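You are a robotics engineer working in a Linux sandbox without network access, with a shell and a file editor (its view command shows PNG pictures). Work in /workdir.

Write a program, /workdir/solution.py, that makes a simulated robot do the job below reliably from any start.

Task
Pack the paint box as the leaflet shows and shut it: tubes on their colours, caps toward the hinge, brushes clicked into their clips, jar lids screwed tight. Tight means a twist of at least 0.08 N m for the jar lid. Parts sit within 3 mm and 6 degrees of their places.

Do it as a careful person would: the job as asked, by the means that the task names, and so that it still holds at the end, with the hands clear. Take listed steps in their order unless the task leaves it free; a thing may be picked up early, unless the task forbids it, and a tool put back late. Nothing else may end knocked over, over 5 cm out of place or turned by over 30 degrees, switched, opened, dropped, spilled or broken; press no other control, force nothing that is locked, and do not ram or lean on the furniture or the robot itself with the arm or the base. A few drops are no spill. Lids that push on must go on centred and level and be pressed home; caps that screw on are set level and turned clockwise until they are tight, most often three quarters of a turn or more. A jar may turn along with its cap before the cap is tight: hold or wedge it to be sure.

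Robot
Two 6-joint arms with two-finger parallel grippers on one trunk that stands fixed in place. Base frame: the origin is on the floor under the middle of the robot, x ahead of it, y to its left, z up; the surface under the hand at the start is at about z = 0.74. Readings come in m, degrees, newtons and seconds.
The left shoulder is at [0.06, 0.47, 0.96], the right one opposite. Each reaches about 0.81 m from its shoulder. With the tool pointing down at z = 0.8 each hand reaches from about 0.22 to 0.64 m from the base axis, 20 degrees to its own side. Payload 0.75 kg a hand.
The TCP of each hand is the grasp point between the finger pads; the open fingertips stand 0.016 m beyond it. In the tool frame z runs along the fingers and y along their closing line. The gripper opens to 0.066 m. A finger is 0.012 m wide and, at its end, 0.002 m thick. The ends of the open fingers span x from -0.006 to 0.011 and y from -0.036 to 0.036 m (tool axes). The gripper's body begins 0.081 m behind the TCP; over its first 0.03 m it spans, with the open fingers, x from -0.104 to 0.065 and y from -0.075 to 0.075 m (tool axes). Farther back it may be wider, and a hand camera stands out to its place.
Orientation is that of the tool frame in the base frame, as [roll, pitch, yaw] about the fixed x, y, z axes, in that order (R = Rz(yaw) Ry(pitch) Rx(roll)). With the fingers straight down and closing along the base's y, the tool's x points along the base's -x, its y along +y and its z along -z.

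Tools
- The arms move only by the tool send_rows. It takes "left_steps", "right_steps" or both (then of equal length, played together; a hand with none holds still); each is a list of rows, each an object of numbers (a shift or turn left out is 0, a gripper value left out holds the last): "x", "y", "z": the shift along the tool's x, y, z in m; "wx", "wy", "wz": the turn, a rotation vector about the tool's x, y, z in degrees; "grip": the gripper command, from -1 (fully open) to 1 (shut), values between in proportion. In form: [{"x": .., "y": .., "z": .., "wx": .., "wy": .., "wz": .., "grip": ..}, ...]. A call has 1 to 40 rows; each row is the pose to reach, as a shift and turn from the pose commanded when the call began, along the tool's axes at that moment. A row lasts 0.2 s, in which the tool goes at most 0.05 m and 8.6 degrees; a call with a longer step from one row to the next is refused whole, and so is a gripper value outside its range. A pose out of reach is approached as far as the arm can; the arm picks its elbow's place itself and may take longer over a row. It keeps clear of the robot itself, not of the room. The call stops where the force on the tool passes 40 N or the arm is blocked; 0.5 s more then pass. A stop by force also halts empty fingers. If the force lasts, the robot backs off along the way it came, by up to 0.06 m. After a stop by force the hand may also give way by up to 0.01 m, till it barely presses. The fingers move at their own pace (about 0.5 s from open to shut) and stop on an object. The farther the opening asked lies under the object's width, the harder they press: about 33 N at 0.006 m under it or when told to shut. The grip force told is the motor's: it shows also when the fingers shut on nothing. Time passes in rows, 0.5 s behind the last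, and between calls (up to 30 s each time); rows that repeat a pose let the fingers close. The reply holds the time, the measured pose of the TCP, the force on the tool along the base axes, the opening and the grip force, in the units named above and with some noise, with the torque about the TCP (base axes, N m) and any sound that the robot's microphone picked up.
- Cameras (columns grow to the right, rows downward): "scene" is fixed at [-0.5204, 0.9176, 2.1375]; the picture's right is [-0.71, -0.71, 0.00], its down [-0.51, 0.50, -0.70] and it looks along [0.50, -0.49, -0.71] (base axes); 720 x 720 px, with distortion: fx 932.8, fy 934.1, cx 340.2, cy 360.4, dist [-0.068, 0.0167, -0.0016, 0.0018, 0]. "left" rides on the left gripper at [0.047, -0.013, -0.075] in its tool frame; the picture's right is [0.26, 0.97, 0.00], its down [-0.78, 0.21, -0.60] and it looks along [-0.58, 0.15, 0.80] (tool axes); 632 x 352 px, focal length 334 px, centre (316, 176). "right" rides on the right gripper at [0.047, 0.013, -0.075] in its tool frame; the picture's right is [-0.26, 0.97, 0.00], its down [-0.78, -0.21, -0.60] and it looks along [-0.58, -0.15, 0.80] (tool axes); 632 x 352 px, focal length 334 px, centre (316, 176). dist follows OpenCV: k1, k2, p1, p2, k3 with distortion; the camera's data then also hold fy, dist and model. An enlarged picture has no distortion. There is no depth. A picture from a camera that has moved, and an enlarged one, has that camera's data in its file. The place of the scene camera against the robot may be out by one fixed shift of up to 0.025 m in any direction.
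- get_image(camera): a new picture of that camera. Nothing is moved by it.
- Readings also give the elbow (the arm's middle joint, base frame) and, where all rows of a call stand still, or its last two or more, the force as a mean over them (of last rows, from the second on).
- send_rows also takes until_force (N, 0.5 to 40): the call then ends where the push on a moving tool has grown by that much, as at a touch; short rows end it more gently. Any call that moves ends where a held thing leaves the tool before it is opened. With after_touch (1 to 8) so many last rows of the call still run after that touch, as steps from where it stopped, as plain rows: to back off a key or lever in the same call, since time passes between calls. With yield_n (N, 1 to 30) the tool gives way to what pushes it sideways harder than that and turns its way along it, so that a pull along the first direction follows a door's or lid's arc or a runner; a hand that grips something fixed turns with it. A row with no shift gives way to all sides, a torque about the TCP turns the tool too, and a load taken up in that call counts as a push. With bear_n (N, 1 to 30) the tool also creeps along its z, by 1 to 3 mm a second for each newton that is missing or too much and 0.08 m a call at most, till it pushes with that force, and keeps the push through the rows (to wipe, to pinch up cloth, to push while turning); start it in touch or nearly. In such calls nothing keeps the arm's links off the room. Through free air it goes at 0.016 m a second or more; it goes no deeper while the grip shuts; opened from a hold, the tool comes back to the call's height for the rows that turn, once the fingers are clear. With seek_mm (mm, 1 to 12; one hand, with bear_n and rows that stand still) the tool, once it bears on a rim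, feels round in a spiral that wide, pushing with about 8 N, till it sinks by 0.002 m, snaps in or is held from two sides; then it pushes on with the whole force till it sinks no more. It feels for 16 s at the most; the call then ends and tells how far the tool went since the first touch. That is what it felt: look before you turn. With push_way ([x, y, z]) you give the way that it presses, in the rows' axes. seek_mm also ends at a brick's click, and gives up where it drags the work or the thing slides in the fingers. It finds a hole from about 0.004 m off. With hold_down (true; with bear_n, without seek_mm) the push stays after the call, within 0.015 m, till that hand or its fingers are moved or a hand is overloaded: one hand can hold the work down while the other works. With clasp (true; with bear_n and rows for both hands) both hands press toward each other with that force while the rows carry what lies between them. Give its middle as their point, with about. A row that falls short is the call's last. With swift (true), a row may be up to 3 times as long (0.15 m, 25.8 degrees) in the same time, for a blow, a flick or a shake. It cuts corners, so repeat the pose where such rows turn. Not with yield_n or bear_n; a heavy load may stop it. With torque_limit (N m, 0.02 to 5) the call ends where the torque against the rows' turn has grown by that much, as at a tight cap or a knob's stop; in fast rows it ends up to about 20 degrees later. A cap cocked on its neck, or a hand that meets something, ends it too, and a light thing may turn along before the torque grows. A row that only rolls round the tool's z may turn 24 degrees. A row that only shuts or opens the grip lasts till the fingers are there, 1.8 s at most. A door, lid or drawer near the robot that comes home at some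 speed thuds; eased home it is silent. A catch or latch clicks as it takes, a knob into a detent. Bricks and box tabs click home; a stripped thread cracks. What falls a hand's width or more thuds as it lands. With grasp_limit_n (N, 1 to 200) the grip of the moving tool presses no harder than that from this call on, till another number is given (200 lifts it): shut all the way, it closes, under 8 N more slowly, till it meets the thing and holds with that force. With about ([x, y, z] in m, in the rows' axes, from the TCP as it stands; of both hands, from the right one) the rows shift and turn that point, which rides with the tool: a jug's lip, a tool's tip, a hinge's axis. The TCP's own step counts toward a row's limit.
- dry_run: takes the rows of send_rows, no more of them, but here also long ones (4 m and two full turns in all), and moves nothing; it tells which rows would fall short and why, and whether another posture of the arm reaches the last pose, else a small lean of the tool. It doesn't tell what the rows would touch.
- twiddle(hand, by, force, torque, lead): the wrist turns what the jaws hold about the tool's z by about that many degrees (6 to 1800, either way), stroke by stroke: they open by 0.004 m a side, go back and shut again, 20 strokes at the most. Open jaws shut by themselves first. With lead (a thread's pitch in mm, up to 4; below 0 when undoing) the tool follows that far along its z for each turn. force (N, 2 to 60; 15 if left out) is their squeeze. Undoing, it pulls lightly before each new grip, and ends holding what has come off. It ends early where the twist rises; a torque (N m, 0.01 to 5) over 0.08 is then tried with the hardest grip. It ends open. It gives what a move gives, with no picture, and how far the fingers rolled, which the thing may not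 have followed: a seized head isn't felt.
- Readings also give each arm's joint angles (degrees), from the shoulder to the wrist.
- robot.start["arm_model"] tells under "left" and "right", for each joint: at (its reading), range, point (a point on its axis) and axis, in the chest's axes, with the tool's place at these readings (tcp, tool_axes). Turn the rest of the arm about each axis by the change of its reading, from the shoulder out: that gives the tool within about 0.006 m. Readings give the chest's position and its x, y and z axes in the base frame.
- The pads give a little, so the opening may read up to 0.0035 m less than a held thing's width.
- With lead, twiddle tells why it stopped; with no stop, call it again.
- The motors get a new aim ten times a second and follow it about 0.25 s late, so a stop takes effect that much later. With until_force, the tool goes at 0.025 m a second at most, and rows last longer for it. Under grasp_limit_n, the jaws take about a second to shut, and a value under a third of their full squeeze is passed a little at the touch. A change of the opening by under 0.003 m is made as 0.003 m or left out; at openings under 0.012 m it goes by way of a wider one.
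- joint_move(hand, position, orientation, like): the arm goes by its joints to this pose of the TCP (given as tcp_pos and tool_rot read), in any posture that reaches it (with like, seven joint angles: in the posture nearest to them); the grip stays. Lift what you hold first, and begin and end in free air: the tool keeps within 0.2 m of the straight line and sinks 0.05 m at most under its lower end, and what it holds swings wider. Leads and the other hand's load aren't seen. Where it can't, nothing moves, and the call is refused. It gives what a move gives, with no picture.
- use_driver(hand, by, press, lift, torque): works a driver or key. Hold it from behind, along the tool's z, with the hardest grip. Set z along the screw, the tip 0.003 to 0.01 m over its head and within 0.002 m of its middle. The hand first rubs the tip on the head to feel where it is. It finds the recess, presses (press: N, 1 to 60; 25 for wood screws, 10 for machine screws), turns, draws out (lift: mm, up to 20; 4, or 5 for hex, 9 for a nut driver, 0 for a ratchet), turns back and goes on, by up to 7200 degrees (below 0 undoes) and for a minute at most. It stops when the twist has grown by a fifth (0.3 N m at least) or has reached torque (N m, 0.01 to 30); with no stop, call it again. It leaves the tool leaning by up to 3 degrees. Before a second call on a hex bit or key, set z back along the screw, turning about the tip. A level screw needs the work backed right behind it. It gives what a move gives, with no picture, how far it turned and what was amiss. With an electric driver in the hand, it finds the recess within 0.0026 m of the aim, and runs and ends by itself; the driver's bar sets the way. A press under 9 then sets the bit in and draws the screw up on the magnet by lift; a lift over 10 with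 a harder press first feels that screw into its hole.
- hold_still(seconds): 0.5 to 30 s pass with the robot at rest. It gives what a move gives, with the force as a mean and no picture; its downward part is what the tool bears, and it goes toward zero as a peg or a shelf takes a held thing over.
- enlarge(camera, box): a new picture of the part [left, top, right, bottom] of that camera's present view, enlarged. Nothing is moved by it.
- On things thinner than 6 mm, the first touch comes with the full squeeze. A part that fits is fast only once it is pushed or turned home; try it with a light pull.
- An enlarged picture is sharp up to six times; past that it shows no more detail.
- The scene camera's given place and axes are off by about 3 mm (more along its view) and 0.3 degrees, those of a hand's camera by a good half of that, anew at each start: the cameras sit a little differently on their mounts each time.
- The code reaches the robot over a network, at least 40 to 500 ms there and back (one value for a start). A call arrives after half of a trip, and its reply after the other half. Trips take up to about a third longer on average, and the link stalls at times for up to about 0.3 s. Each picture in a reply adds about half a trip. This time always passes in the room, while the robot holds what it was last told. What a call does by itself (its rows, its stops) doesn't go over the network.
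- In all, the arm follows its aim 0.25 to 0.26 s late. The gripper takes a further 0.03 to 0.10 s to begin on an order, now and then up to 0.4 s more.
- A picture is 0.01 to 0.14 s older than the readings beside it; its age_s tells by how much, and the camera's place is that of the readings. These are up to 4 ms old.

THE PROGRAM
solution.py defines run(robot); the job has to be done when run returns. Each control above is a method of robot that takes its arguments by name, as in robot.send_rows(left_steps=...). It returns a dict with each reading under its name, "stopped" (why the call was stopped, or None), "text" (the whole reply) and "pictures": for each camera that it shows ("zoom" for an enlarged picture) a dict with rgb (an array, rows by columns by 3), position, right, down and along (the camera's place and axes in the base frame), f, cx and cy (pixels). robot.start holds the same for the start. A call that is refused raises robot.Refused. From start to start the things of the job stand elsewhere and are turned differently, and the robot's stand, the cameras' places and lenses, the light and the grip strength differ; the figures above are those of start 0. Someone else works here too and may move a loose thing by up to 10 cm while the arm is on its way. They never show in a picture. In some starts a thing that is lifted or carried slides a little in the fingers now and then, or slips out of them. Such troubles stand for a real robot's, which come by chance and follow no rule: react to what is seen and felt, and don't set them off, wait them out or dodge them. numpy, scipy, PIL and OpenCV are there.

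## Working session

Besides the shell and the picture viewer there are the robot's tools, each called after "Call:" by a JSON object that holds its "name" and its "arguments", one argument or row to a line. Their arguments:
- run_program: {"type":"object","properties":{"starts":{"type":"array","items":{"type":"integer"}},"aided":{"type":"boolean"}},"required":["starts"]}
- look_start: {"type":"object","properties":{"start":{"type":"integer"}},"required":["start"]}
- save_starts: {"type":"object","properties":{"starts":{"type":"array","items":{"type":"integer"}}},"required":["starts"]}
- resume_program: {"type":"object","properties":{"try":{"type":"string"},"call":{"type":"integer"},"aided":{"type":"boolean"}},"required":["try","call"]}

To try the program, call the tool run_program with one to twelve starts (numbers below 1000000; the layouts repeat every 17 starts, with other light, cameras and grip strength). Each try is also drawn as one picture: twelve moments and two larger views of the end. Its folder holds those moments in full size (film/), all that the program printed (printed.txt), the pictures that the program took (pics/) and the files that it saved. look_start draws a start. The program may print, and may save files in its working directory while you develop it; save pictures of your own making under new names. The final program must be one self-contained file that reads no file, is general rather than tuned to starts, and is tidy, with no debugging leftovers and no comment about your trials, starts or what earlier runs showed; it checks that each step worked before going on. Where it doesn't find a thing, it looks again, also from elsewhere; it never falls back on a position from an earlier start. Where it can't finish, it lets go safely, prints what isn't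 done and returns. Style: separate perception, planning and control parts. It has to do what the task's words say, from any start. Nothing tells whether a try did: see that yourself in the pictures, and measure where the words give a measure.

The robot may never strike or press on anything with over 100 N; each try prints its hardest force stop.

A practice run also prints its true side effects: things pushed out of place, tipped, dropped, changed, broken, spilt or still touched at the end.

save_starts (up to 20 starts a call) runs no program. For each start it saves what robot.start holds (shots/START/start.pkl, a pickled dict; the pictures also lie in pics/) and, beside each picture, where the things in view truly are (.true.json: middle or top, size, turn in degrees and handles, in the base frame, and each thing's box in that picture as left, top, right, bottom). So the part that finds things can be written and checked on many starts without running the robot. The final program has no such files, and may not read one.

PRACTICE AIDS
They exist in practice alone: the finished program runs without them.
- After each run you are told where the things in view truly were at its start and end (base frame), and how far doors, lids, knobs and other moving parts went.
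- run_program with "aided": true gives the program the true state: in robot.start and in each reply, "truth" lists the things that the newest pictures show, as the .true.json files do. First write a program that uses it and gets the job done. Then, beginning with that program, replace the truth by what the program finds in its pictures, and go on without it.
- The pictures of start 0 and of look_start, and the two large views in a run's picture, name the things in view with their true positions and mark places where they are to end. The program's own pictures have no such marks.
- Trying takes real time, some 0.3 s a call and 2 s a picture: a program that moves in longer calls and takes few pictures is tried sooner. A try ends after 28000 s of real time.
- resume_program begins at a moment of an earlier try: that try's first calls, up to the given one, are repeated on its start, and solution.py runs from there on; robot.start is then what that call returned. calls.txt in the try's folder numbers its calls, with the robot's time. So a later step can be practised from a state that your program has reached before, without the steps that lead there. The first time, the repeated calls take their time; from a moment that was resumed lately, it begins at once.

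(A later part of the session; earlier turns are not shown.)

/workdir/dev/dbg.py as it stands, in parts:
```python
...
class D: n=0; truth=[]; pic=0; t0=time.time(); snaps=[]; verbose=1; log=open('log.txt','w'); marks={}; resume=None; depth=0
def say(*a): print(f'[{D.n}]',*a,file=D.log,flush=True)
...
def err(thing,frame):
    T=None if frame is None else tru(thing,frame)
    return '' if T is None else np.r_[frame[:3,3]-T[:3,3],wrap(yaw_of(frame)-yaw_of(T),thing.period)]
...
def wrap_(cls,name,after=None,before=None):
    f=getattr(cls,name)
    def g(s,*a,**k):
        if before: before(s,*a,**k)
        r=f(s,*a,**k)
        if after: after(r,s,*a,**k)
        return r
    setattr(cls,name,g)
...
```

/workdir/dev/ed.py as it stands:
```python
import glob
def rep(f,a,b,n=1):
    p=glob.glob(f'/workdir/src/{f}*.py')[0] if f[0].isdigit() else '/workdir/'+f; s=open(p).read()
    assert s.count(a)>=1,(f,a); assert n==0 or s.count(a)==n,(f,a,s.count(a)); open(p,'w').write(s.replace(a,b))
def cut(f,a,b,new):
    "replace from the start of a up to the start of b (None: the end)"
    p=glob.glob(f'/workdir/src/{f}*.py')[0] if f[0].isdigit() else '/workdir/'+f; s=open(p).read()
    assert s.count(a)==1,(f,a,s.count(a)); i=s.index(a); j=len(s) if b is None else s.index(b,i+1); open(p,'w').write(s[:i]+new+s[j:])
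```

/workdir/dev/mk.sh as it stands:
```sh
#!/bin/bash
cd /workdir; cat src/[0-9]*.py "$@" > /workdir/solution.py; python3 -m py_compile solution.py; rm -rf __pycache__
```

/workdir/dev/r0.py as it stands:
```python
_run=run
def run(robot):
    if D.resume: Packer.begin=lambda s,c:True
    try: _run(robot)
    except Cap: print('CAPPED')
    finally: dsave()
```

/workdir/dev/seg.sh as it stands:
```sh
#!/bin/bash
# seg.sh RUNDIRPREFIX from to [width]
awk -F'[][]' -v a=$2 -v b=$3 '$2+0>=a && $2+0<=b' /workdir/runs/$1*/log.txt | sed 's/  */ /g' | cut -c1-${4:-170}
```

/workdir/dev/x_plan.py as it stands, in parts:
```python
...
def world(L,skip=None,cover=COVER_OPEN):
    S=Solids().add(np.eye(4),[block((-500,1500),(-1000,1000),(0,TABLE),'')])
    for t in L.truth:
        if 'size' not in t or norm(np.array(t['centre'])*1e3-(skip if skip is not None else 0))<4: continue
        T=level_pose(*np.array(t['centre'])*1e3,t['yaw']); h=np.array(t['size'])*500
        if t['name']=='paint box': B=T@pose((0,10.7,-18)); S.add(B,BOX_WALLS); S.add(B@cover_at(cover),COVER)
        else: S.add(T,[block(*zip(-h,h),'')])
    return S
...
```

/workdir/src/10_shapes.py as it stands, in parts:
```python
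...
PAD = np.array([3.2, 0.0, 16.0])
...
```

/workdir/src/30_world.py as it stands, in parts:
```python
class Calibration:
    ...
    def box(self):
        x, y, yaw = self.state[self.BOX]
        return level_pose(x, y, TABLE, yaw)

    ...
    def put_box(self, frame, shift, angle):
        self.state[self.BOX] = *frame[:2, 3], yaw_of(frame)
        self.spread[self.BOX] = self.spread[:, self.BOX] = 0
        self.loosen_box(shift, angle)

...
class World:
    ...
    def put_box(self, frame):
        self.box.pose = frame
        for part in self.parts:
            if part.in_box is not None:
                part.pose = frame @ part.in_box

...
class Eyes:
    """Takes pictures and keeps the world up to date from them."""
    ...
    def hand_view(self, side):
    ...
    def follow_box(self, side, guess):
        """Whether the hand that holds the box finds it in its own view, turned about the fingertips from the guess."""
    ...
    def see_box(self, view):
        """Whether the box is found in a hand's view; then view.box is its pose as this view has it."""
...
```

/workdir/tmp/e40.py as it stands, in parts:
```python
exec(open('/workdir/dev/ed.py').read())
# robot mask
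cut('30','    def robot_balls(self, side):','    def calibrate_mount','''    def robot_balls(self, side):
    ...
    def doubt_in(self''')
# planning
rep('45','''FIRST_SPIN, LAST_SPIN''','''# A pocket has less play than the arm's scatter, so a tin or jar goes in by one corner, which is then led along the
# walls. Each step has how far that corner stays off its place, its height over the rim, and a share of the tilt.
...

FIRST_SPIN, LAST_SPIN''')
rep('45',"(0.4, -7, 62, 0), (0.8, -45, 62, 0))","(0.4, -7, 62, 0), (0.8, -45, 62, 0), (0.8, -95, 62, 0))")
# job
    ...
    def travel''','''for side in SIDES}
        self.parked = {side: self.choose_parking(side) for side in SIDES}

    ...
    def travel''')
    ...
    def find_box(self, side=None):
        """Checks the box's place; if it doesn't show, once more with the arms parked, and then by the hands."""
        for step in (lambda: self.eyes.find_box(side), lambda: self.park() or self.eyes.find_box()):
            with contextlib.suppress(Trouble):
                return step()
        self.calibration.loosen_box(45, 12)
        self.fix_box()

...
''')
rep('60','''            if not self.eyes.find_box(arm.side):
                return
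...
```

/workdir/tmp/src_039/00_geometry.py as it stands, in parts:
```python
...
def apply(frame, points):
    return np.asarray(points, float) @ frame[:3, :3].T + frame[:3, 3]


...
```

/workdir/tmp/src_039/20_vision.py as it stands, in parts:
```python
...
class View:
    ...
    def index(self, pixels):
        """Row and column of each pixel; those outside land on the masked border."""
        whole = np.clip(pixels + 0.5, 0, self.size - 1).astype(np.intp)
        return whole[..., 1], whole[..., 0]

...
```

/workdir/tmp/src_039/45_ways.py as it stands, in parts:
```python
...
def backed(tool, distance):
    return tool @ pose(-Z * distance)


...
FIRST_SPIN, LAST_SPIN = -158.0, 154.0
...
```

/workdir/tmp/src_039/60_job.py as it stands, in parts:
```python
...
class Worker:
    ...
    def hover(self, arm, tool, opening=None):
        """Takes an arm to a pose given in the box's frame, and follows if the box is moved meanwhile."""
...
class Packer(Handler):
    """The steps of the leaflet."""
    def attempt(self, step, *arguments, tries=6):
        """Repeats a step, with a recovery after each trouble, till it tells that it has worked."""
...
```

```bash
cd /workdir && python3 - <<'EOF'
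s=open('tmp/e40.py').read()
i=s.index('# planning'); s="exec(open('/workdir/dev/ed.py').read())\n"+s[i:]
s=s.replace("rep('45','''FIRST_SPIN, LAST_SPIN'''","rep('45','''FIRST_SPIN, LAST_SPIN = '''").replace("FIRST_SPIN, LAST_SPIN''')\nrep('45',\"(0.4","FIRST_SPIN, LAST_SPIN = ''')\nrep('45',\"(0.4")
i=s.rindex("rep('60','''            if not self.eyes.find_box(arm.side):"); s=s[:i]
s+='''rep('60',"""        self.hover(arm, backed(tool, 40), 0)
        if self.world.cover:
            self.eyes.see_box(self.eyes.hand_view(side))
""","""        if self.world.cover:
            self.hover(arm, backed(tool, 40), 0)
            self.eyes.see_box(self.eyes.hand_view(side))
        else:
            self.travel(arm, self.world.box.pose @ backed(tool, 40), 0)
""")
'''
open('tmp/e40b.py','w').write(s)
EOF
python3 tmp/e40b.py; grep -n "PARKED" src/*.py dev/dbg.py
cat >> dev/dbg.py <<'EOF'
def _ti(s,arm,tool):
    D.tip=tool; say('  tip_in')
wrap_(Packer,'tip_in',lambda r,s,arm,tool:say('  lowered',r,apply(arm.tool,PAD)-apply(tool,PAD)),before=_ti)
wrap_(Arm,'height_over',lambda r,s,tool:say('     height',apply(s.tool,PAD)-apply(tool,PAD)))
wrap_(Eyes,'follow_box',lambda r,s,*a:say('  follow_box',r,'err',err(s.world.box,s.world.box.pose)))
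wrap_(Eyes,'still_shows',lambda r,s,v,t:say('  still_shows',r,t))
D.tmax=2600
EOF
cat > dev/r40.py <<'EOF'
def _job(s):
    w=s.world
    if not s.attempt(s.begin,tries=3): return ['no box']
    for part in ([w.tin]+w.jars)*2:
        if not part.packed: s.attempt(s.pack,part,tries=4)
    s.attempt(s.shut,tries=3)
    return [str(p) for p in [w.tin]+w.jars if not p.packed]
Packer.do_job=_job
_fb=Eyes.find_box
def _dfb(s,side=None,guess=None):
    if guess is not None:
        keep=copy.deepcopy(s.calibration.state),s.calibration.spread.copy()
        s.follow_box(side,guess); s.calibration.state,s.calibration.spread=keep; s.world.put_box(s.calibration.box)
    return _fb(s,side,guess)
Eyes.find_box=_dfb
EOF
dev/mk.sh dev/dbg.py dev/r40.py dev/r0.py; cat dev/t25.py | head -40
```

```text
# ideal play-through of the planning from a mark: box moves, set-asides, ways to seats, routes
src=open('/workdir/dev/t21.py').read().split("if __name__")[0]; exec(src)
def routed(w,side,tool,opening):
    try: route(side,PARKED[side],joints_at(side,tool),hand_balls(opening),solids_of(w)); return ''
    except Trouble: return ' NO-ROUTE'
def aside(w,part,path):
    way=next(ways_aside(w,part,path),None)
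    if way is None: print('   NO WAY ASIDE',part); return False
    print('   aside',part,way.side,part.pose[:2,3].round(),'->',way.goal[:2,3],routed(w,way.side,backed(part.pose@way.grasp.tool,BACK),way.grasp.opening)); w.put(part,way.goal,3); return True
def play(w,seats=True):
    for _ in range(16):
        if is_handy(w): break
        t=time.time(); way,path,in_way=plan_drag(w)
        if in_way:
            if not aside(w,in_way[0],path): return
        else:
            print('   drag',way.side,apply(way.grasp.tool,PAD).round(),'tilt %.0f'%angle_between(way.grasp.tool[:3,2],-Z),len(way.goal),'of',len(path)-1,way.goal[-1][:2,3].round(),round(yaw_of(way.goal[-1])),'footing %.0f'%min(footing(w,p) for p in way.goal),'%.0fs'%(time.time()-t),routed(w,way.side,backed(w.box.pose@way.grasp.tool,BACK),way.grasp.opening))
            w.put_box(way.goal[-1]); w.mark_clear(footprint_distance(OPEN_BOX,w.box.pose,CELLS)<20)
    for part in w.parts*seats:
        if part.pose is None: print('   missing',part); continue
        for k in range(3):
            way=next(ways_to_seat(w,part),None)
            if way is not None:
                r=routed(w,way.side,backed(part.pose@way.grasp.tool,BACK),way.grasp.opening)
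                if r: print('   ',part,r)
                w.put(part,w.box.pose@way.goal,3)
                if part.kind=='brush':
                    side,tool=plan_touch(w,part.seat[:3,3]+Z*BRUSH_RADIUS[part.colour],(90,270),{**PARKED,way.side:joints_at(way.side,backed(part.pose@way.grasp.tool,BACK))},part); print('   ',part,way.side,'press',side,'%.0f'%angle_between(tool[:3,2],-Z),routed(w,side,backed(w.box.pose@tool,40),0))
                break
            if not aside(w,part,[w.box.pose]): break
if __name__=='__main__':
    for a in sys.argv[1:]:
        run,n=(a.split(':')+[None])[:2]; ms=sorted(pickle.load(open(glob.glob(f'/workdir/runs/{run}*')[0]+'/marks.pkl','rb')))
        w=world_at(run,int(n) if n else ms[1]); print(a,w.box.pose[:2,3].round(),round(yaw_of(w.box.pose)),'edge',w.edge)
        try: play(w)
        except Trouble as e: print('   TROUBLE',e)
```

Call:
{"name": "run_program", "arguments": {
  "starts": [9,10,14,16,15,2,6,8],
  "aided": true
}}

```text
start 9: the program ran to its end; ended at 252 s after 120 calls; force stops 0; side effects: none; picture: runs/040_start9/film.png
truly, at the start (base frame, m): paint box middle [0.544, 0.07, 0.758], turned 87.0 degrees; white paint tube middle [0.653, 0.32, 0.749], turned 78.0 degrees; yellow paint tube middle [0.374, 0.274, 0.749], turned 82.0 degrees; orange paint tube middle [0.536, 0.319, 0.749], turned 125.0 degrees; red paint tube middle [0.55, 0.517, 0.749], turned -119.0 degrees; purple paint tube middle [0.367, 0.511, 0.749], turned 135.0 degrees; blue paint tube middle [0.372, 0.356, 0.749], turned 96.0 degrees; green paint tube middle [0.506, 0.427, 0.749], turned 96.0 degrees; wax jar middle [0.324, -0.18, 0.758], turned 148.0 degrees; wax jar middle [0.59, -0.365, 0.758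], turned 107.0 degrees; tack tin middle [0.368, -0.316, 0.759], turned 117.0 degrees; red paint brush middle [0.492, -0.252, 0.756], turned -8.0 degrees; blue paint brush middle [0.502, -0.186, 0.756], turned -8.0 degrees; black paint brush middle [0.497, -0.219, 0.757], turned -8.0 degrees; jar lid middle [0.348, -0.248, 0.745], turned 91.0 degrees; jar lid middle [0.363, -0.397, 0.745], turned 45.0 degrees
truly, at the end (base frame, m): paint box middle [0.493, 0.078, 0.758], turned 1.0 degrees; white paint tube middle [0.653, 0.32, 0.749], turned 78.0 degrees; yellow paint tube middle [0.374, 0.274, 0.749], turned 82.0 degrees; orange paint tube middle [0.536, 0.319, 0.749], turned 125.0 degrees; red paint tube middle [0.55, 0.517, 0.749], turned -119.0 degrees; purple paint tube middle [0.367, 0.511, 0.749], turned 135.0 degrees; blue paint tube middle [0.372, 0.356, 0.749], turned 96.0 degrees; green paint tube middle [0.506, 0.427, 0.749], turned 96.0 degrees; wax jar middle [0.324, -0.18, 0.758], turned 148.0 degrees; wax jar middle [0.59, -0.365, 0.758], turned 107.0 degrees; tack tin middle [0.368, -0.316, 0.759], turned 117.0 degrees; red paint brush middle [0.492, -0.252, 0.756], turned -8.0 degrees; blue paint brush middle [0.502, -0.186, 0.756], turned -8.0 degrees; black paint brush middle [0.497, -0.219, 0.757], turned -8.0 degrees; jar lid middle [0.348, -0.248, 0.745], turned 91.0 degrees; jar lid middle [0.363, -0.397, 0.745], turned 45.0 degrees
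CAPPED
calls 120 pics 58 real 387 cpu 89 sim 251.4

start 10: the program ran to its end; ended at 741 s after 316 calls; force stops 0; side effects: none; picture: runs/040_start10/film.png
truly, at the start (base frame, m): paint box middle [0.522, 0.027, 0.758], turned 104.0 degrees; white paint tube middle [0.495, 0.259, 0.749], turned 100.0 degrees; yellow paint tube middle [0.373, 0.236, 0.749], turned 79.0 degrees; orange paint tube middle [0.421, 0.396, 0.749], turned 87.0 degrees; red paint tube middle [0.292, 0.337, 0.749], turned -173.0 degrees; purple paint tube middle [0.337, 0.518, 0.749], turned -100.0 degrees; blue paint tube middle [0.618, 0.337, 0.749], turned -140.0 degrees; green paint tube middle [0.5, 0.498, 0.749], turned 146.0 degrees; wax jar middle [0.294, -0.081, 0.758], turned 111.0 degrees; wax jar middle [0.332, -0.142, 0.758], turned -13.0 degrees; tack tin middle [0.364, -0.413, 0.759], turned -77.0 degrees; red paint brush middle [0.441, -0.27, 0.756], turned 5.0 degrees; blue paint brush middle [0.435, -0.204, 0.756], turned 5.0 degrees; black paint brush middle [0.438, -0.237, 0.757], turned 5.0 degrees; jar lid middle [0.444, -0.357, 0.745], turned 160.0 degrees; jar lid middle [0.563, -0.358, 0.745], turned 113.0 degrees
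truly, at the end (base frame, m): paint box middle [0.359, 0.064, 0.758], turned -89.0 degrees; white paint tube middle [0.46, 0.299, 0.749], turned 106.0 degrees; yellow paint tube middle [0.428, 0.341, 0.749], turned -90.0 degrees; orange paint tube middle [0.421, 0.396, 0.749], turned 87.0 degrees; red paint tube middle [0.292, 0.337, 0.749], turned -173.0 degrees; purple paint tube middle [0.337, 0.518, 0.749], turned -100.0 degrees; blue paint tube middle [0.618, 0.337, 0.749], turned -140.0 degrees; green paint tube middle [0.5, 0.498, 0.749], turned 146.0 degrees; wax jar middle [0.359, -0.053, 0.766], turned -88.0 degrees; red paint brush middle [0.441, -0.27, 0.756], turned 5.0 degrees; blue paint brush middle [0.435, -0.204, 0.756], turned 5.0 degrees; black paint brush middle [0.438, -0.237, 0.757], turned 5.0 degrees; jar lid middle [0.563, -0.358, 0.745], turned 113.0 degrees; leaflet middle [0.732, -0.398, 0.873], turned -91.0 degrees
truly, parts that move: paint box lid turns from 0 (shut) to 105 (open) degrees: 105 at the start, 105 to 105 on the way, 105 at the end
The paint box is packed and shut.
calls 316 pics 109 real 923 cpu 121 sim 740.8

start 14: the program ran to its end; ended at 774 s after 399 calls; force stops 0; side effects: none; picture: runs/040_start14/film.png
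truly, at the start (base frame, m): paint box middle [0.523, 0.049, 0.758], turned 9.0 degrees; white paint tube middle [0.433, 0.314, 0.749], turned -47.0 degrees; yellow paint tube middle [0.421, 0.417, 0.749], turned -62.0 degrees; orange paint tube middle [0.548, 0.413, 0.749], turned -2.0 degrees; red paint tube middle [0.318, 0.266, 0.749], turned -91.0 degrees; purple paint tube middle [0.322, 0.394, 0.749], turned -7.0 degrees; blue paint tube middle [0.576, 0.258, 0.749], turned 48.0 degrees; green paint tube middle [0.507, 0.536, 0.749], turned -74.0 degrees; wax jar middle [0.265, -0.326, 0.758], turned 134.0 degrees; wax jar middle [0.655, -0.219, 0.758], turned 136.0 degrees; tack tin middle [0.634, -0.145, 0.759], turned 87.0 degrees; red paint brush middle [0.456, -0.217, 0.756], turned 11.0 degrees; blue paint brush middle [0.443, -0.151, 0.756], turned 11.0 degrees; black paint brush middle [0.45, -0.184, 0.757], turned 11.0 degrees; jar lid middle [0.327, -0.327, 0.745], turned 62.0 degrees; jar lid middle [0.276, -0.207, 0.745], turned 174.0 degrees
truly, at the end (base frame, m): paint box middle [0.363, 0.084, 0.758], turned -89.0 degrees; white paint tube middle [0.433, 0.314, 0.749], turned -47.0 degrees; yellow paint tube middle [0.421, 0.417, 0.749], turned -62.0 degrees; orange paint tube middle [0.548, 0.413, 0.749], turned -2.0 degrees; red paint tube middle [0.318, 0.266, 0.749], turned -91.0 degrees; purple paint tube middle [0.322, 0.394, 0.749], turned -7.0 degrees; blue paint tube middle [0.409, 0.518, 0.749], turned 180.0 degrees; green paint tube middle [0.507, 0.536, 0.749], turned -74.0 degrees; red paint brush middle [0.456, -0.217, 0.756], turned 11.0 degrees; blue paint brush middle [0.443, -0.151, 0.756], turned 11.0 degrees;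 black paint brush middle [0.45, -0.184, 0.757], turned 11.0 degrees; jar lid middle [0.327, -0.327, 0.745], turned 62.0 degrees; jar lid middle [0.276, -0.207, 0.745], turned 174.0 degrees
The paint box is packed and shut.
calls 399 pics 108 real 952 cpu 96 sim 773.8

start 16: the program ran to its end; ended at 702 s after 322 calls; force stops 0; side effects: none; picture: runs/040_start16/film.png
truly, at the start (base frame, m): paint box middle [0.407, -0.025, 0.758], turned 178.0 degrees; white paint tube middle [0.292, 0.309, 0.749], turned 78.0 degrees; yellow paint tube middle [0.262, 0.241, 0.749], turned -84.0 degrees; orange paint tube middle [0.453, 0.308, 0.749], turned -80.0 degrees; red paint tube middle [0.269, 0.164, 0.749], turned 131.0 degrees; purple paint tube middle [0.277, 0.414, 0.749], turned 43.0 degrees; blue paint tube middle [0.413, 0.19, 0.749], turned 9.0 degrees; green paint tube middle [0.601, 0.396, 0.749], turned -58.0 degrees; wax jar middle [0.255, -0.36, 0.758], turned -21.0 degrees; wax jar middle [0.487, -0.33, 0.758], turned 17.0 degrees; tack tin middle [0.518, -0.505, 0.759], turned 7.0 degrees; red paint brush middle [0.352, -0.277, 0.756], turned 4.0 degrees; blue paint brush middle [0.347, -0.21, 0.756], turned 4.0 degrees; black paint brush middle [0.349, -0.244, 0.757], turned 4.0 degrees; jar lid middle [0.257, -0.533, 0.745], turned 153.0 degrees; jar lid middle [0.348, -0.454, 0.745], turned 29.0 degrees
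truly, at the end (base frame, m): paint box middle [0.361, 0.035, 0.758], turned -90.0 degrees; white paint tube middle [0.292, 0.309, 0.749], turned 78.0 degrees; yellow paint tube middle [0.262, 0.241, 0.749], turned -84.0 degrees; orange paint tube middle [0.453, 0.308, 0.749], turned -80.0 degrees; red paint tube middle [0.448, 0.401, 0.749], turned -90.0 degrees; purple paint tube middle [0.277, 0.414, 0.749], turned 43.0 degrees; blue paint tube middle [0.41, 0.239, 0.749], turned -90.0 degrees; green paint tube middle [0.601, 0.396, 0.749], turned -58.0 degrees; wax jar middle [0.36, -0.082, 0.766], turned -90.0 degrees; wax jar middle [0.306, -0.082, 0.766], turned -90.0 degrees; red paint brush middle [0.352, -0.277, 0.756], turned 4.0 degrees; blue paint brush middle [0.347, -0.21, 0.756], turned 4.0 degrees; black paint brush middle [0.349, -0.244, 0.757], turned 4.0 degrees; jar lid middle [0.257, -0.533, 0.745], turned 153.0 degrees
The paint box is packed and shut.
calls 322 pics 88 real 889 cpu 146 sim 701.3

start 15: the program ran to its end; ended at 516 s after 239 calls; force stops 0; side effects: none; picture: runs/040_start15/film.png
truly, at the start (base frame, m): paint box middle [0.44, 0.064, 0.758], turned -98.0 degrees; white paint tube middle [0.274, 0.561, 0.749], turned 100.0 degrees; yellow paint tube middle [0.485, 0.294, 0.749], turned -119.0 degrees; orange paint tube middle [0.59, 0.442, 0.749], turned -125.0 degrees; red paint tube middle [0.251, 0.013, 0.749], turned 175.0 degrees; purple paint tube middle [0.459, 0.507, 0.749], turned 158.0 degrees; blue paint tube middle [0.381, 0.379, 0.749], turned -10.0 degrees; green paint tube middle [0.269, 0.38, 0.749], turned 62.0 degrees; wax jar middle [0.416, -0.326, 0.758], turned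 147.0 degrees; wax jar middle [0.244, -0.26, 0.758], turned 27.0 degrees; tack tin middle [0.552, -0.393, 0.759], turned -65.0 degrees; red paint brush middle [0.462, -0.242, 0.756], turned -13.0 degrees; blue paint brush middle [0.477, -0.177, 0.756], turned -13.0 degrees; black paint brush middle [0.469, -0.209, 0.757], turned -13.0 degrees; jar lid middle [0.503, -0.324, 0.745], turned -30.0 degrees; jar lid middle [0.372, -0.192, 0.745], turned -61.0 degrees
truly, at the end (base frame, m): paint box middle [0.345, 0.047, 0.758], turned -89.0 degrees; white paint tube middle [0.274, 0.561, 0.749], turned 100.0 degrees; yellow paint tube middle [0.485, 0.294, 0.749], turned -119.0 degrees; orange paint tube middle [0.59, 0.442, 0.749], turned -125.0 degrees; red paint tube middle [0.485, 0.383, 0.749], turned -120.0 degrees; purple paint tube middle [0.459, 0.507, 0.749], turned 158.0 degrees; blue paint tube middle [0.381, 0.379, 0.749], turned -10.0 degrees; green paint tube middle [0.269, 0.38, 0.749], turned 62.0 degrees; wax jar middle [0.292, -0.071, 0.766], turned 1.0 degrees; wax jar middle [0.344, -0.071, 0.766], turned -89.0 degrees; red paint brush middle [0.462, -0.242, 0.756], turned -13.0 degrees; blue paint brush middle [0.477, -0.177, 0.756], turned -13.0 degrees; black paint brush middle [0.469, -0.209, 0.757], turned -13.0 degrees; jar lid middle [0.503, -0.324, 0.745], turned -30.0 degrees; jar lid middle [0.372, -0.192, 0.745], turned -61.0 degrees
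The paint box is packed and shut.
calls 239 pics 71 real 657 cpu 87 sim 515.6

start 2: the program ran to its end; ended at 577 s after 236 calls; force stops 0; side effects: none; picture: runs/040_start2/film.png
truly, at the start (base frame, m): paint box middle [0.492, 0.014, 0.758], turned -91.0 degrees; white paint tube middle [0.585, 0.222, 0.749], turned -119.0 degrees; yellow paint tube middle [0.324, 0.115, 0.749], turned 4.0 degrees; orange paint tube middle [0.686, 0.346, 0.749], turned 108.0 degrees; red paint tube middle [0.382, 0.478, 0.749], turned 142.0 degrees; purple paint tube middle [0.483, 0.471, 0.749], turned 180.0 degrees; blue paint tube middle [0.537, 0.325, 0.749], turned -44.0 degrees; green paint tube middle [0.373, 0.323, 0.749], turned -7.0 degrees; wax jar middle [0.442, -0.361, 0.758], turned -59.0 degrees; wax jar middle [0.434, -0.492, 0.758], turned -81.0 degrees; tack tin middle [0.574, -0.333, 0.759], turned -95.0 degrees; red paint brush middle [0.546, -0.252, 0.756], turned -1.0 degrees; blue paint brush middle [0.548, -0.185, 0.756], turned -1.0 degrees; black paint brush middle [0.547, -0.219, 0.757], turned -1.0 degrees; jar lid middle [0.432, -0.43, 0.745], turned 159.0 degrees; jar lid middle [0.51, -0.51, 0.745], turned 77.0 degrees
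truly, at the end (base frame, m): paint box middle [0.388, 0.044, 0.758], turned -89.0 degrees; white paint tube middle [0.585, 0.222, 0.749], turned -119.0 degrees; yellow paint tube middle [0.447, 0.325, 0.749], turned 151.0 degrees; orange paint tube middle [0.686, 0.346, 0.749], turned 108.0 degrees; red paint tube middle [0.382, 0.478, 0.749], turned 142.0 degrees; purple paint tube middle [0.483, 0.471, 0.749], turned 180.0 degrees; blue paint tube middle [0.537, 0.325, 0.749], turned -44.0 degrees; green paint tube middle [0.373, 0.323, 0.749], turned -7.0 degrees; red paint brush middle [0.546, -0.252, 0.756], turned -1.0 degrees; blue paint brush middle [0.548, -0.185, 0.756], turned -1.0 degrees; black paint brush middle [0.547, -0.219, 0.757], turned -1.0 degrees; jar lid middle [0.432, -0.43, 0.745], turned 159.0 degrees
The paint box is packed and shut.
calls 236 pics 77 real 682 cpu 84 sim 576.2

start 6: the program ran to its end; ended at 610 s after 342 calls; force stops 0; side effects: none; picture: runs/040_start6/film.png
truly, at the start (base frame, m): paint box middle [0.526, -0.043, 0.758], turned 91.0 degrees; white paint tube middle [0.485, 0.179, 0.749], turned 145.0 degrees; yellow paint tube middle [0.268, 0.076, 0.749], turned 176.0 degrees; orange paint tube middle [0.679, 0.295, 0.749], turned 105.0 degrees; red paint tube middle [0.317, 0.188, 0.749], turned 111.0 degrees; purple paint tube middle [0.406, 0.473, 0.749], turned 7.0 degrees; blue paint tube middle [0.492, 0.297, 0.749], turned -136.0 degrees; green paint tube middle [0.335, 0.346, 0.749], turned -71.0 degrees; wax jar middle [0.386, -0.562, 0.758], turned 105.0 degrees; wax jar middle [0.513, -0.474, 0.758], turned -96.0 degrees; tack tin middle [0.511, -0.403, 0.759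], turned -52.0 degrees; red paint brush middle [0.515, -0.321, 0.756], turned -10.0 degrees; blue paint brush middle [0.526, -0.255, 0.756], turned -10.0 degrees; black paint brush middle [0.521, -0.288, 0.757], turned -10.0 degrees; jar lid middle [0.37, -0.348, 0.745], turned -89.0 degrees; paint box lid middle [0.357, -0.047, 0.879], turned to 105.0 degrees (shut 0.0, open 105.0)
truly, at the end (base frame, m): paint box middle [0.344, 0.033, 0.758], turned -94.0 degrees; white paint tube middle [0.495, 0.457, 0.749], turned 0.0 degrees; yellow paint tube middle [0.453, 0.577, 0.749], turned -90.0 degrees; orange paint tube middle [0.679, 0.295, 0.749], turned 105.0 degrees; red paint tube middle [0.373, 0.259, 0.749], turned 90.0 degrees; purple paint tube middle [0.406, 0.473, 0.749], turned 7.0 degrees; blue paint tube middle [0.492, 0.297, 0.749], turned -136.0 degrees; green paint tube middle [0.335, 0.346, 0.749], turned -71.0 degrees; red paint brush middle [0.515, -0.321, 0.756], turned -10.0 degrees; blue paint brush middle [0.526, -0.255, 0.756], turned -10.0 degrees; black paint brush middle [0.521, -0.288, 0.757], turned -10.0 degrees; jar lid middle [0.279, -0.157, 0.745], turned -76.0 degrees; jar lid middle [0.37, -0.348, 0.745], turned -89.0 degrees
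truly, parts that move: paint box lid turns from 0 (shut) to 105 (open) degrees: 105 at the start, 105 to 105 on the way, 105 at the end
The paint box is packed and shut.
calls 342 pics 117 real 811 cpu 120 sim 610.4

start 8: the program ran to its end; ended at 622 s after 375 calls; force stops 0; side effects: none; picture: runs/040_start8/film.png
truly, at the start (base frame, m): paint box middle [0.58, -0.046, 0.758], turned 88.0 degrees; white paint tube middle [0.722, 0.221, 0.749], turned -164.0 degrees; yellow paint tube middle [0.61, 0.17, 0.749], turned 74.0 degrees; orange paint tube middle [0.534, 0.252, 0.749], turned 105.0 degrees; red paint tube middle [0.461, 0.178, 0.749], turned -67.0 degrees; purple paint tube middle [0.411, 0.293, 0.749], turned 21.0 degrees; blue paint tube middle [0.618, 0.398, 0.749], turned 66.0 degrees; green paint tube middle [0.401, 0.509, 0.749], turned 5.0 degrees; wax jar middle [0.557, -0.399, 0.758], turned 11.0 degrees; wax jar middle [0.563, -0.577, 0.758], turned 100.0 degrees; tack tin middle [0.657, -0.386, 0.759], turned 111.0 degrees; red paint brush middle [0.522, -0.332, 0.756], turned -1.0 degrees; blue paint brush middle [0.524, -0.265, 0.756], turned -1.0 degrees; black paint brush middle [0.523, -0.299, 0.757], turned -1.0 degrees; jar lid middle [0.506, -0.481, 0.745], turned 149.0 degrees; jar lid middle [0.403, -0.544, 0.745], turned 32.0 degrees
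truly, at the end (base frame, m): paint box middle [0.45, 0.034, 0.758], turned -86.0 degrees; white paint tube middle [0.722, 0.221, 0.749], turned -164.0 degrees; yellow paint tube middle [0.673, 0.176, 0.749], turned 32.0 degrees; orange paint tube middle [0.547, 0.266, 0.749], turned 92.0 degrees; red paint tube middle [0.478, 0.374, 0.749], turned 30.0 degrees; purple paint tube middle [0.411, 0.293, 0.749], turned 21.0 degrees; blue paint tube middle [0.618, 0.398, 0.749], turned 66.0 degrees; green paint tube middle [0.401, 0.509, 0.749], turned 5.0 degrees; red paint brush middle [0.522, -0.332, 0.756], turned -1.0 degrees; blue paint brush middle [0.524, -0.265, 0.756], turned -1.0 degrees; black paint brush middle [0.523, -0.299, 0.757], turned -1.0 degrees; jar lid middle [0.506, -0.481, 0.745], turned 149.0 degrees; jar lid middle [0.403, -0.544, 0.745], turned 32.0 degrees
The paint box is packed and shut.
calls 375 pics 133 real 870 cpu 125 sim 622.3
```

```bash
cd /workdir; for s in 10 14 16 15 2 6 8; do echo "== $s"; grep -a "PRINT\|lowered\|packed\|shut\|cover" runs/040_start$s/log.txt | sed 's/  */ /g; s/(array//' | cut -c1-130; done; echo; grep -ah follow_box runs/040_start{10,14,16,15,2,6,8}/log.txt | awk '{print $3}' | sort | uniq -c
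```

```text
== 10
[196] lowered False [-0.9 -2.6 18.7]
[207] lowered True [-0.3 0. 0.2]
[211] packed tin True ([-0.1, 0.3, -0. , 0.1]), 0) true [-0.8 1.3 0. 1. ] tilt 0
[232] lowered False [ 0.7 -1.1 19. ]
[244] lowered True [-0.1 0.1 0.2]
[248] packed jar True ([-0.1, -0.1, -0. , 0.5]), 0) true [-0.9 1.3 0. 0. ] tilt 0
[269] lowered True [-0.2 -0.3 0.5]
[273] packed jar True ([ 0.4, -0. , -0. , 1.5]), 0) true [-0. 1.3 0. 1. ] tilt 0
[273] ===== shut 0 t=641 real=832
[276] cover 105.0
[303] cover 0.0
[315] cover 0.0
[315] shut True
[316] PRINT The paint box is packed and shut.
[316] PRINT calls 316 pics 109 real 923 cpu 121 sim 740.8
== 14
[105] PRINT Trying anew: stopped in row 7 (left hand): the arm was blocked; the commanded pose is now the measured one.
[105] recover 25), **options) ~~~~~~~~~~~^^^^^^^^^^^^^^^^^^^^^^^^^^^^^^^^^^^^^ File "solution.py", line 2077, in follow reply = se
[153] PRINT Trying anew: the tin is not where it was.
[153] recover ast): File "solution.py", line 2534, in pack self.take(way) ~~~~~~~~~^^^^^ File "solution.py", line 2829, in g r=f(s
[160] PRINT Trying anew: the tin is not where it was.
[160] recover ast): File "solution.py", line 2534, in pack self.take(way) ~~~~~~~~~^^^^^ File "solution.py", line 2829, in g r=f(s
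[167] PRINT Trying anew: the tin is not where it was.
[167] recover ast): File "solution.py", line 2534, in pack self.take(way) ~~~~~~~~~^^^^^ File "solution.py", line 2829, in g r=f(s
[193] lowered True [0.1 0.7 0.2]
[197] packed jar True ([-0.4, 0.2, -0. , -1.1]), 0) true [-0.9 1.3 0. -0. ] tilt 0
[223] lowered False [-2. -1.2 18.1]
[236] lowered True [-0.2 0.9 0.1]
[240] packed jar True ([-0.2, -0.4, -0. , -0.2]), 0) true [-1. 0.3 0. -0. ] tilt 0
[264] lowered False [-0.9 -2.4 17.6]
[275] lowered False [-0. -2.1 18.3]
[285] lowered False [-1.1 -1.9 18.1]
[296] lowered False [-1.3 -2.3 17.8]
[305] lowered False [-0.6 -2.1 17.5]
[316] lowered False [-0.8 -1.6 18.7]
[327] lowered False [-0.9 -2.5 18. ]
[336] lowered False [-0.9 -2.2 18. ]
[346] lowered False [-0.6 -1.7 17.8]
[354] lowered True [ 0.8 -1.6 0.4]
[358] packed tin True ([ 0.2, 0.6, -0. , 0.4]), 0) true [-0.8 0.3 0. 0. ] tilt 0
[358] ===== shut 0 t=689 real=868
[360] cover 105.0
[386] cover 0.0
[399] cover 0.0
[399] shut True
[399] PRINT The paint box is packed and shut.
[399] PRINT calls 399 pics 108 real 952 cpu 96 sim 773.8
== 16
[108] PRINT Trying anew: stopped in row 7 (right hand): the arm was blocked; the commanded pose is now the measured one.
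[108] recover 25), **options) ~~~~~~~~~~~^^^^^^^^^^^^^^^^^^^^^^^^^^^^^^^^^^^^^ File "solution.py", line 2077, in follow reply = se
[174] lowered False [-0.7 -1.2 18.2]
[186] lowered False [-1.5 -1.4 18.4]
[199] lowered False [ 0.4 -3. 19.4]
[210] lowered False [ 0.8 -3. 19. ]
[220] lowered True [ 0.3 -0.3 -0.2]
[224] packed tin True ([-0.3, -0. , -0. , -0.6]), 0) true [-2. 1.3 0. 1. ] tilt 0
[247] lowered True [-0.5 -0. 0. ]
[251] packed jar True ([-0. , -0.8, -0. , 0.4]), 0) true [0. 1.3 0. 0. ] tilt 0
[278] lowered True [0.8 0.4 0.5]
[282] packed jar True ([-0.8, 0.2, 0. , 0. ]), 0) true [0. 2.3 0. 0. ] tilt 0
[282] ===== shut 0 t=623 real=812
[284] cover 105.0
[310] cover 0.0
[322] cover 0.0
[322] shut True
[322] PRINT The paint box is packed and shut.
[322] PRINT calls 322 pics 88 real 889 cpu 146 sim 701.3
== 15
[126] lowered True [0.4 0.7 0.2]
[130] packed tin True ([-0.3, 0.5, -0. , -0.5]), 0) true [-0.8 0.3 0. 0. ] tilt 0
[155] lowered False [-0.9 -0.7 19.7]
[165] lowered True [0.2 0.4 0.6]
[169] packed jar True ([-0.2, -0.1, -0. , -0. ]), 0) true [0.1 1.2 0. 0. ] tilt 0
[196] lowered True [-0.5 -0.5 -0. ]
[200] packed jar True ([ 0.1, -0.5, -0. , -1.9]), 0) true [1. 0.2 0. 0. ] tilt 0
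[200] ===== shut 0 t=440 real=575
[202] cover 105.0
[228] cover 0.0
[239] cover 0.0
[239] shut True
[239] PRINT The paint box is packed and shut.
[239] PRINT calls 239 pics 71 real 657 cpu 87 sim 515.6
== 2
[136] lowered True [ 0.2 -0.6 0.7]
[140] packed tin True ([ 0. , 0.6, 0. , -0.2]), 0) true [0.2 0.3 0. 0. ] tilt 0
[164] lowered True [-0.2 -0.6 -0.5]
[168] packed jar True ([ 0.5, 0.3, -0. , 1.4]), 0) true [-1. 0.3 0. -1. ] tilt 0
[193] lowered True [ 0.1 0.5 -0.4]
[197] packed jar True ([-0.1, 0.3, -0. , 0.4]), 0) true [-1. 0.3 0. -1. ] tilt 0
[197] ===== shut 0 t=490 real=593
[199] cover 105.0
[225] cover 0.0
[236] cover 0.0
[236] shut True
[236] PRINT The paint box is packed and shut.
[236] PRINT calls 236 pics 77 real 682 cpu 84 sim 576.2
== 6
[165] PRINT Trying anew: stopped in row 7 (left hand): the arm was blocked; the commanded pose is now the measured one.
[165] recover 25), **options) ~~~~~~~~~~~^^^^^^^^^^^^^^^^^^^^^^^^^^^^^^^^^^^^^ File "solution.py", line 2077, in follow reply = se
[231] lowered False [-0.9 -1.1 17.9]
[244] lowered True [-0.1 0.2 0.6]
[248] packed tin True ([-0.4, -0.6, -0. , -0.3]), 0) true [-0.3 0.6 0. 0. ] tilt 0
[271] lowered True [-0.2 0.5 -0.5]
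[275] packed jar True ([-0.4, -0.7, -0. , 0.2]), 0) true [0.1 1.3 0. 0. ] tilt 0
[297] lowered True [0.1 0. 0.2]
[301] packed jar True ([-0.2, -0.1, -0. , -0.1]), 0) true [-0.6 1.4 0. -0. ] tilt 0
[301] ===== shut 0 t=535 real=734
[303] cover 105.0
[329] cover 0.0
[342] cover 0.0
[342] shut True
[342] PRINT The paint box is packed and shut.
[342] PRINT calls 342 pics 117 real 811 cpu 120 sim 610.4
== 8
[38] PRINT Trying anew: the yellow tube is not where it was.
[38] recover "solution.py", line 2411, in set_aside self.take(way) ~~~~~~~~~^^^^^ File "solution.py", line 2829, in g r=f(s,*a,**k
[184] PRINT Trying anew: stopped in row 8 (left hand): the arm was blocked; the commanded pose is now the measured one.
[184] recover 25), **options) ~~~~~~~~~~~^^^^^^^^^^^^^^^^^^^^^^^^^^^^^^^^^^^^^ File "solution.py", line 2077, in follow reply = se
[251] lowered True [0.5 0.1 0.4]
[255] packed tin True ([-0.3, 0.2, 0. , 0.3]), 0) true [-1.1 0.4 0. 0. ] tilt 0
[280] lowered False [-0.6 0.8 18.8]
[292] lowered True [ 0.1 -0.1 0.2]
[296] packed jar True ([-0.3, -0. , -0. , 0.6]), 0) true [-0.6 1. 0. 0. ] tilt 0
[320] lowered False [ 2.1 0.7 21.7]
[330] lowered True [ 0. -1. 0.6]
[334] packed jar True ([ 0.5, 0.3, -0. , -0.1]), 0) true [0.1 1.1 0. 0. ] tilt 0
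[334] ===== shut 0 t=548 real=797
[336] cover 105.0
[362] cover 0.0
[375] cover 0.0
[375] shut True
[375] PRINT The paint box is packed and shut.
[375] PRINT calls 375 pics 133 real 870 cpu 125 sim 622.3

    101 True
```

```bash
cd /workdir && grep -av "boxfit left\|boxfit right" runs/040_start9/log.txt | sed 's/  */ /g' | cut -c1-220 | tail -62
```

```text
[77] settled [ 0.1 -1. 0.1] 0.2
[78] grip 0.0 -> 7.7
[80] follow_box True err [-0.3 2.2 0. 0.4]
[81] boxfit None 0.91 281 [-1.9 0.6 1.7 -0.5 0.2 0. ] err [-0.9 1.4 1.7 -0.1]
[81] box moved [501.7 69.4]
[83] follow_box True err [-0.3 2.5 0. 0.4]
[84] boxfit None 0.18 174 [-0.5 2.5 -0. -0.1 -0.2 -0.2] err [22.8 -2.5 -0. -9.9]
[84] boxfit None 0.87 227 [-3.3 -0.2 0.9 -0.4 -0.1 1.7] err [ 0.6 1.2 0.9 -0.1]
[84] box moved [491.9 63.3]
[86] follow_box True err [-1. 2.7 0. 0.8]
[87] boxfit None 0.11 79 [ 1. 9.2 -0. -0. 0.1 0.7] err [ 26.6 -6.1 -0. -12.7]
[87] boxfit None 0.86 173 [-6. 6.8 0.6 -0.3 -0.2 -2.4] err [0.8 0.9 0.6 0.3]
[87] box moved [477.5 79.7]
[89] follow_box True err [-1.4 2.5 0. 0.7]
[90] boxfit None 0.08 89 [ 0. 8.1 -0. 0. 0. 0.9] err [ 21.5 -15.4 -0. -11.4]
[90] boxfit None 0.73 81 [-1.6 0.8 0. -0.2 -0.2 -4. ] err [ 4.1 0.7 0. -0.2]
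[90] box moved [477.1 99.1]
[92] follow_box True err [-0.8 2.9 -1. 1. ]
[93] boxfit None 0.84 133 [-8.9 6. -0.1 -0.4 -0.2 2.9] err [-2.7 -2.1 -1.1 0.4]
[93] box moved [492.1 85.6]
[95] grip 23.0 -> 22.7
[97] boxfit None 0.93 147 [-1.9 1.9 0.5 -0.2 -0.1 -0.8] err [-2.6 -1.2 0.5 -0.5]
[97] dragged [492.1 85.6] 1
[99] aside yellow tube
[99] PRINT Trying anew: there is no way to move the yellow tube.
[99] recover ng_box(count // 2) ~~~~~~~~~~~~~~^^^^^^^^^^^^ File "solution.py", line 2422, in bring_box self.set_aside(in_way[0], path, skip) ~~~~~~~~~~~~~~^^^^^^^^^^^^^^^^^^^^^^^ File "solution.py", line 2829, in g r=f(s
[102] boxfit None 0.91 147 [-2.3 -2. 0.4 -0.2 -0.1 -0.6] err [-2.6 -1.3 0.4 -0.4]
[102] ===== pack tin 1 t=218 real=318
[102] aside yellow tube
[102] PRINT Trying anew: there is no way to move the yellow tube.
[102] recover ng_box(count // 2) ~~~~~~~~~~~~~~^^^^^^^^^^^^ File "solution.py", line 2422, in bring_box self.set_aside(in_way[0], path, skip) ~~~~~~~~~~~~~~^^^^^^^^^^^^^^^^^^^^^^^ File "solution.py", line 2829, in g r=f(
[105] boxfit None 0.90 144 [-0. -0.1 0.4 -0.2 -0.1 -0.6] err [-0.3 0.7 0.4 -0.5]
[105] ===== pack tin 2 t=224 real=328
[105] aside yellow tube
[105] PRINT Trying anew: there is no way to move the yellow tube.
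[105] recover ng_box(count // 2) ~~~~~~~~~~~~~~^^^^^^^^^^^^ File "solution.py", line 2422, in bring_box self.set_aside(in_way[0], path, skip) ~~~~~~~~~~~~~~^^^^^^^^^^^^^^^^^^^^^^^ File "solution.py", line 2829, in g r=f(
[108] boxfit None 0.91 146 [-0. -0. 0.4 -0.2 -0.1 -0.6] err [-0.3 0.8 0.4 -0.5]
[108] ===== pack tin 3 t=229 real=339
[108] aside yellow tube
[108] PRINT Trying anew: there is no way to move the yellow tube.
[108] recover ng_box(count // 2) ~~~~~~~~~~~~~~^^^^^^^^^^^^ File "solution.py", line 2422, in bring_box self.set_aside(in_way[0], path, skip) ~~~~~~~~~~~~~~^^^^^^^^^^^^^^^^^^^^^^^ File "solution.py", line 2829, in g r=f(
[111] boxfit None 0.90 144 [ 0. -0.1 0.4 -0.2 -0.1 -0.6] err [-0.2 0.7 0.4 -0.5]
[111] ===== pack jar 0 t=234 real=347
[111] aside yellow tube
[111] PRINT Trying anew: there is no way to move the yellow tube.
[111] recover ng_box(count // 2) ~~~~~~~~~~~~~~^^^^^^^^^^^^ File "solution.py", line 2422, in bring_box self.set_aside(in_way[0], path, skip) ~~~~~~~~~~~~~~^^^^^^^^^^^^^^^^^^^^^^^ File "solution.py", line 2829, in g r=f(
[114] boxfit None 0.92 146 [-0. -0. 0.4 -0.2 -0.1 -0.6] err [-0.3 0.8 0.4 -0.5]
[114] ===== pack jar 1 t=240 real=357
[114] aside yellow tube
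[114] PRINT Trying anew: there is no way to move the yellow tube.
[114] recover ng_box(count // 2) ~~~~~~~~~~~~~~^^^^^^^^^^^^ File "solution.py", line 2422, in bring_box self.set_aside(in_way[0], path, skip) ~~~~~~~~~~~~~~^^^^^^^^^^^^^^^^^^^^^^^ File "solution.py", line 2829, in g r=f(
[117] boxfit None 0.90 147 [-0. 0.1 0.5 -0.2 -0.1 -0.6] err [-0.3 0.8 0.5 -0.5]
[117] ===== pack jar 2 t=246 real=369
[117] aside yellow tube
[117] PRINT Trying anew: there is no way to move the yellow tube.
[117] recover ng_box(count // 2) ~~~~~~~~~~~~~~^^^^^^^^^^^^ File "solution.py", line 2422, in bring_box self.set_aside(in_way[0], path, skip) ~~~~~~~~~~~~~~^^^^^^^^^^^^^^^^^^^^^^^ File "solution.py", line 2829, in g r=f(
[120] boxfit None 0.90 145 [-0. 0. 0.5 -0.2 -0.1 -0.6] err [-0.3 0.8 0.5 -0.5]
[120] ===== pack jar 3 t=251 real=378
[120] aside yellow tube
[120] PRINT Trying anew: there is no way to move the yellow tube.
[120] PRINT CAPPED
[120] PRINT calls 120 pics 58 real 387 cpu 89 sim 251.4
```

```bash
cd /workdir && dev/seg.sh 040_start14 240 300 170 | grep -av boxfit; dev/seg.sh 040_start16 160 190 170 | grep -av boxfit
```

```text
[240] ok jar sup 0.96 n 121 col 0.71 sh 0.99 [361.8 -33. 766. ] err [-0.2 -1. -0. -0.3]
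[240] packed jar True (array([-0.2, -0.4, -0. , -0.2]), 0) true [-1. 0.3 0. -0. ] tilt 0
[240] ===== pack tin 0 t=504 real=650
[242] take tin right [ 429.7 -318.4 758.7] tilt 0 [ 22. 28. 108. 0. 44. 23.]
[244] ok tin sup 0.95 n 147 col 0.82 sh 0.92 [ 429.4 -318.9 759. ] err [-0.6 -1.9 -0. -0.1]
[245] settled [-0.3 0.3 -0.5] 0.4
[246] ok tin sup 0.88 n 269 col 0.83 sh 1.00 [ 429.4 -318.9 758.9] err [-0.6 -1.9 -0.1 -0.1]
[247] settled [-0.8 -0.4 -0.7] 0.2
[248] grip 0.0 -> 49.2
[252] held 0.90 299 [-0.3 -0.1 0.9 -0. 0.1 0. ] est [-1.2 -2.4 41.9 -0.1] true [-1.9 -1.7 42. 0. ] tilt 1
[255] settled [0.9 0.5 2. ] 0.3
[256] held 0.90 302 [-0.1 -0. 0.3 -0. 0.1 0.1] est [-0.7 0.7 22.9 -0. ] true [-0.8 1.3 23. 0. ] tilt 0
[258] settled [ 0.3 -0.4 0.1] 0.2
[258] tip_in
[259] settled [ 0.1 -0.6 -0.5] 0.3
[261] settled [1.2 1.5 1.1] 0.3
[263] height [1.7 2.1 3.7]
[264] lowered False [-0.9 -2.4 17.6]
[266] held 0.90 300 [-0.3 -0. 0.1 -0. 0.6 0. ] est [ 0.3 0.1 21.4 -0.1] true [ 0.2 0.3 22. 0. ] tilt 0
[269] settled [-0.2 0.5 0.5] 0.1
[269] tip_in
[270] settled [-0.6 -0. -0.1] 0.0
[272] settled [ 0.2 -0.5 -1.4] 0.1
[274] height [1.4 2.8 7.7]
[275] lowered False [-0. -2.1 18.3]
[277] held 0.89 302 [-0.1 -0. -0.1 -0. 0.3 0. ] est [ 0.1 0.2 22.8 0. ] true [ 0.2 0.3 23. 0. ] tilt 0
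[279] settled [ 0.4 -0.3 -0.3] 0.1
[279] tip_in
[280] settled [-0.4 -0.5 -0.3] 0.1
[282] settled [ 0. -0.7 -0.2] 0.3
[284] height [1.8 2. 4.5]
[285] lowered False [-1.1 -1.9 18.1]
[287] held 0.90 301 [-0.1 -0. -0.2 0. 0.1 -0.1] est [ 0.4 0.1 21.4 -0.1] true [ 0.2 0.3 22. 0. ] tilt 1
[290] settled [1.4 0.7 1. ] 0.3
[290] tip_in
[291] settled [-0.5 -0.3 -0.7] 0.4
[293] settled [ 0.1 -0.1 -0.4] 0.2
[295] height [1.7 2.7 4.1]
[296] lowered False [-1.3 -2.3 17.8]
[298] held 0.90 301 [ 0. 0. 0. 0. -0.1 -0.1] est [ 1.7 -0.3 21.5 0.2] true [ 1.2 0.2 22. 0. ] tilt 1
[300] settled [0.2 0.1 0.5] 0.3
[300] tip_in
[160] held 0.94 254 [ 2.1 -0.1 -0.8 0.1 0.2 -0.2] est [ 1.4 1.1 44.3 -0. ] true [ 1.2 0.2 45. -1. ] tilt 0
[163] settled [-1.2 -0.7 -1.5] 0.1
[164] held 0.86 255 [ 0.2 -0. -0.4 0.1 0.2 0.3] est [ 1.1 -1.4 20.2 -0.4] true [ 1.1 -2.8 20. -1. ] tilt 0
[167] settled [-1. -0.2 0.1] 0.3
[167] tip_in
[169] settled [ 0.2 -0.1 -0.9] 0.2
[171] settled [ 0.2 -1.2 -0.5] 0.3
[173] height [1.3 1.8 2.6]
[174] lowered False [-0.7 -1.2 18.2]
[176] held 0.88 254 [-0.1 -0.1 -0.2 0.1 0.3 0.1] est [ 0.4 0.5 21.6 0.2] true [ 0.2 0.3 22. 0. ] tilt 1
[179] settled [ 0.2 0. -1.3] 0.2
[179] tip_in
[182] settled [-0.4 -1. 0.5] 0.3
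[183] settled [-0.1 0.1 0.9] 0.4
[185] height [1.1 2. 7.5]
[186] lowered False [-1.5 -1.4 18.4]
[188] held 0.85 254 [-0. 0. -0.1 0.1 0.3 0. ] est [-0.6 0. 22. 0. ] true [-0.8 -0.7 22. 0. ] tilt 1
```

```bash
cd /workdir && cat dev/t21.py; python3 dev/t21.py 040_start9 102
```

```text
# plan view of a run's world at a mark
exec(open('/workdir/dev/replay.py').read())
def world_at(run,n):
    s=pickle.load(open(glob.glob(f'/workdir/runs/{run}*')[0]+'/marks.pkl','rb'))[n]; w=World(); c=w.calibration; c.state,c.spread,c.mount=s['cal']
    for t,x in zip([w.box,w.rest]+w.parts,s['things']): t.pose,t.doubt,t.in_box,t.packed,_,t.last,t.tight,t.strokes,t.placings=(x+(False,False,0))[:9]
    w.cover=s['cover']; w.edge=s['edge']; w.mark_clear(np.unpackbits(s['clear'])[:w.clear.size].reshape(w.clear.shape)>0); return w
def plan_view(w,paths=()):
    im=np.full((800,1440,3),255,'u1'); px=lambda p:np.c_[720-p[...,1].ravel(),900-p[...,0].ravel()].round().astype('i4')
    for p in px(CELLS[w.clutter]): cv2.circle(im,tuple(p),2,(190,190,190),-1)
    for shape,T in w.bodies(): cv2.polylines(im,[cv2.convexHull(px(apply(T,shape.corners)))],True,(0,0,0),1)
    for T in paths: cv2.polylines(im,[cv2.convexHull(px(apply(T,SWEPT.corners)))],True,(0,0,255),1)
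    cv2.line(im,(0,int(900-w.edge)),(1440,int(900-w.edge)),(255,0,0)); return im
if __name__=='__main__':
    w=world_at(sys.argv[1],int(sys.argv[2])); t=time.time(); P=box_paths(w); print(len(P),time.time()-t,[(round(p.cost,1),len(p.poses),p.usable,list(map(str,p.in_way))) for p in P[:3]])
    cv2.imwrite('/workdir/tmp/a.png',cv2.resize(plan_view(w,P[0].poses[:P[0].usable] if P else ()),None,fx=.75,fy=.75,interpolation=cv2.INTER_AREA))
147 1.0254032611846924 [(np.float64(40.4), 7, np.int64(7), ['yellow tube']), (np.float64(41.2), 7, np.int64(7), ['yellow tube']), (np.float64(42.1), 11, np.int64(11), ['yellow tube'])]
```

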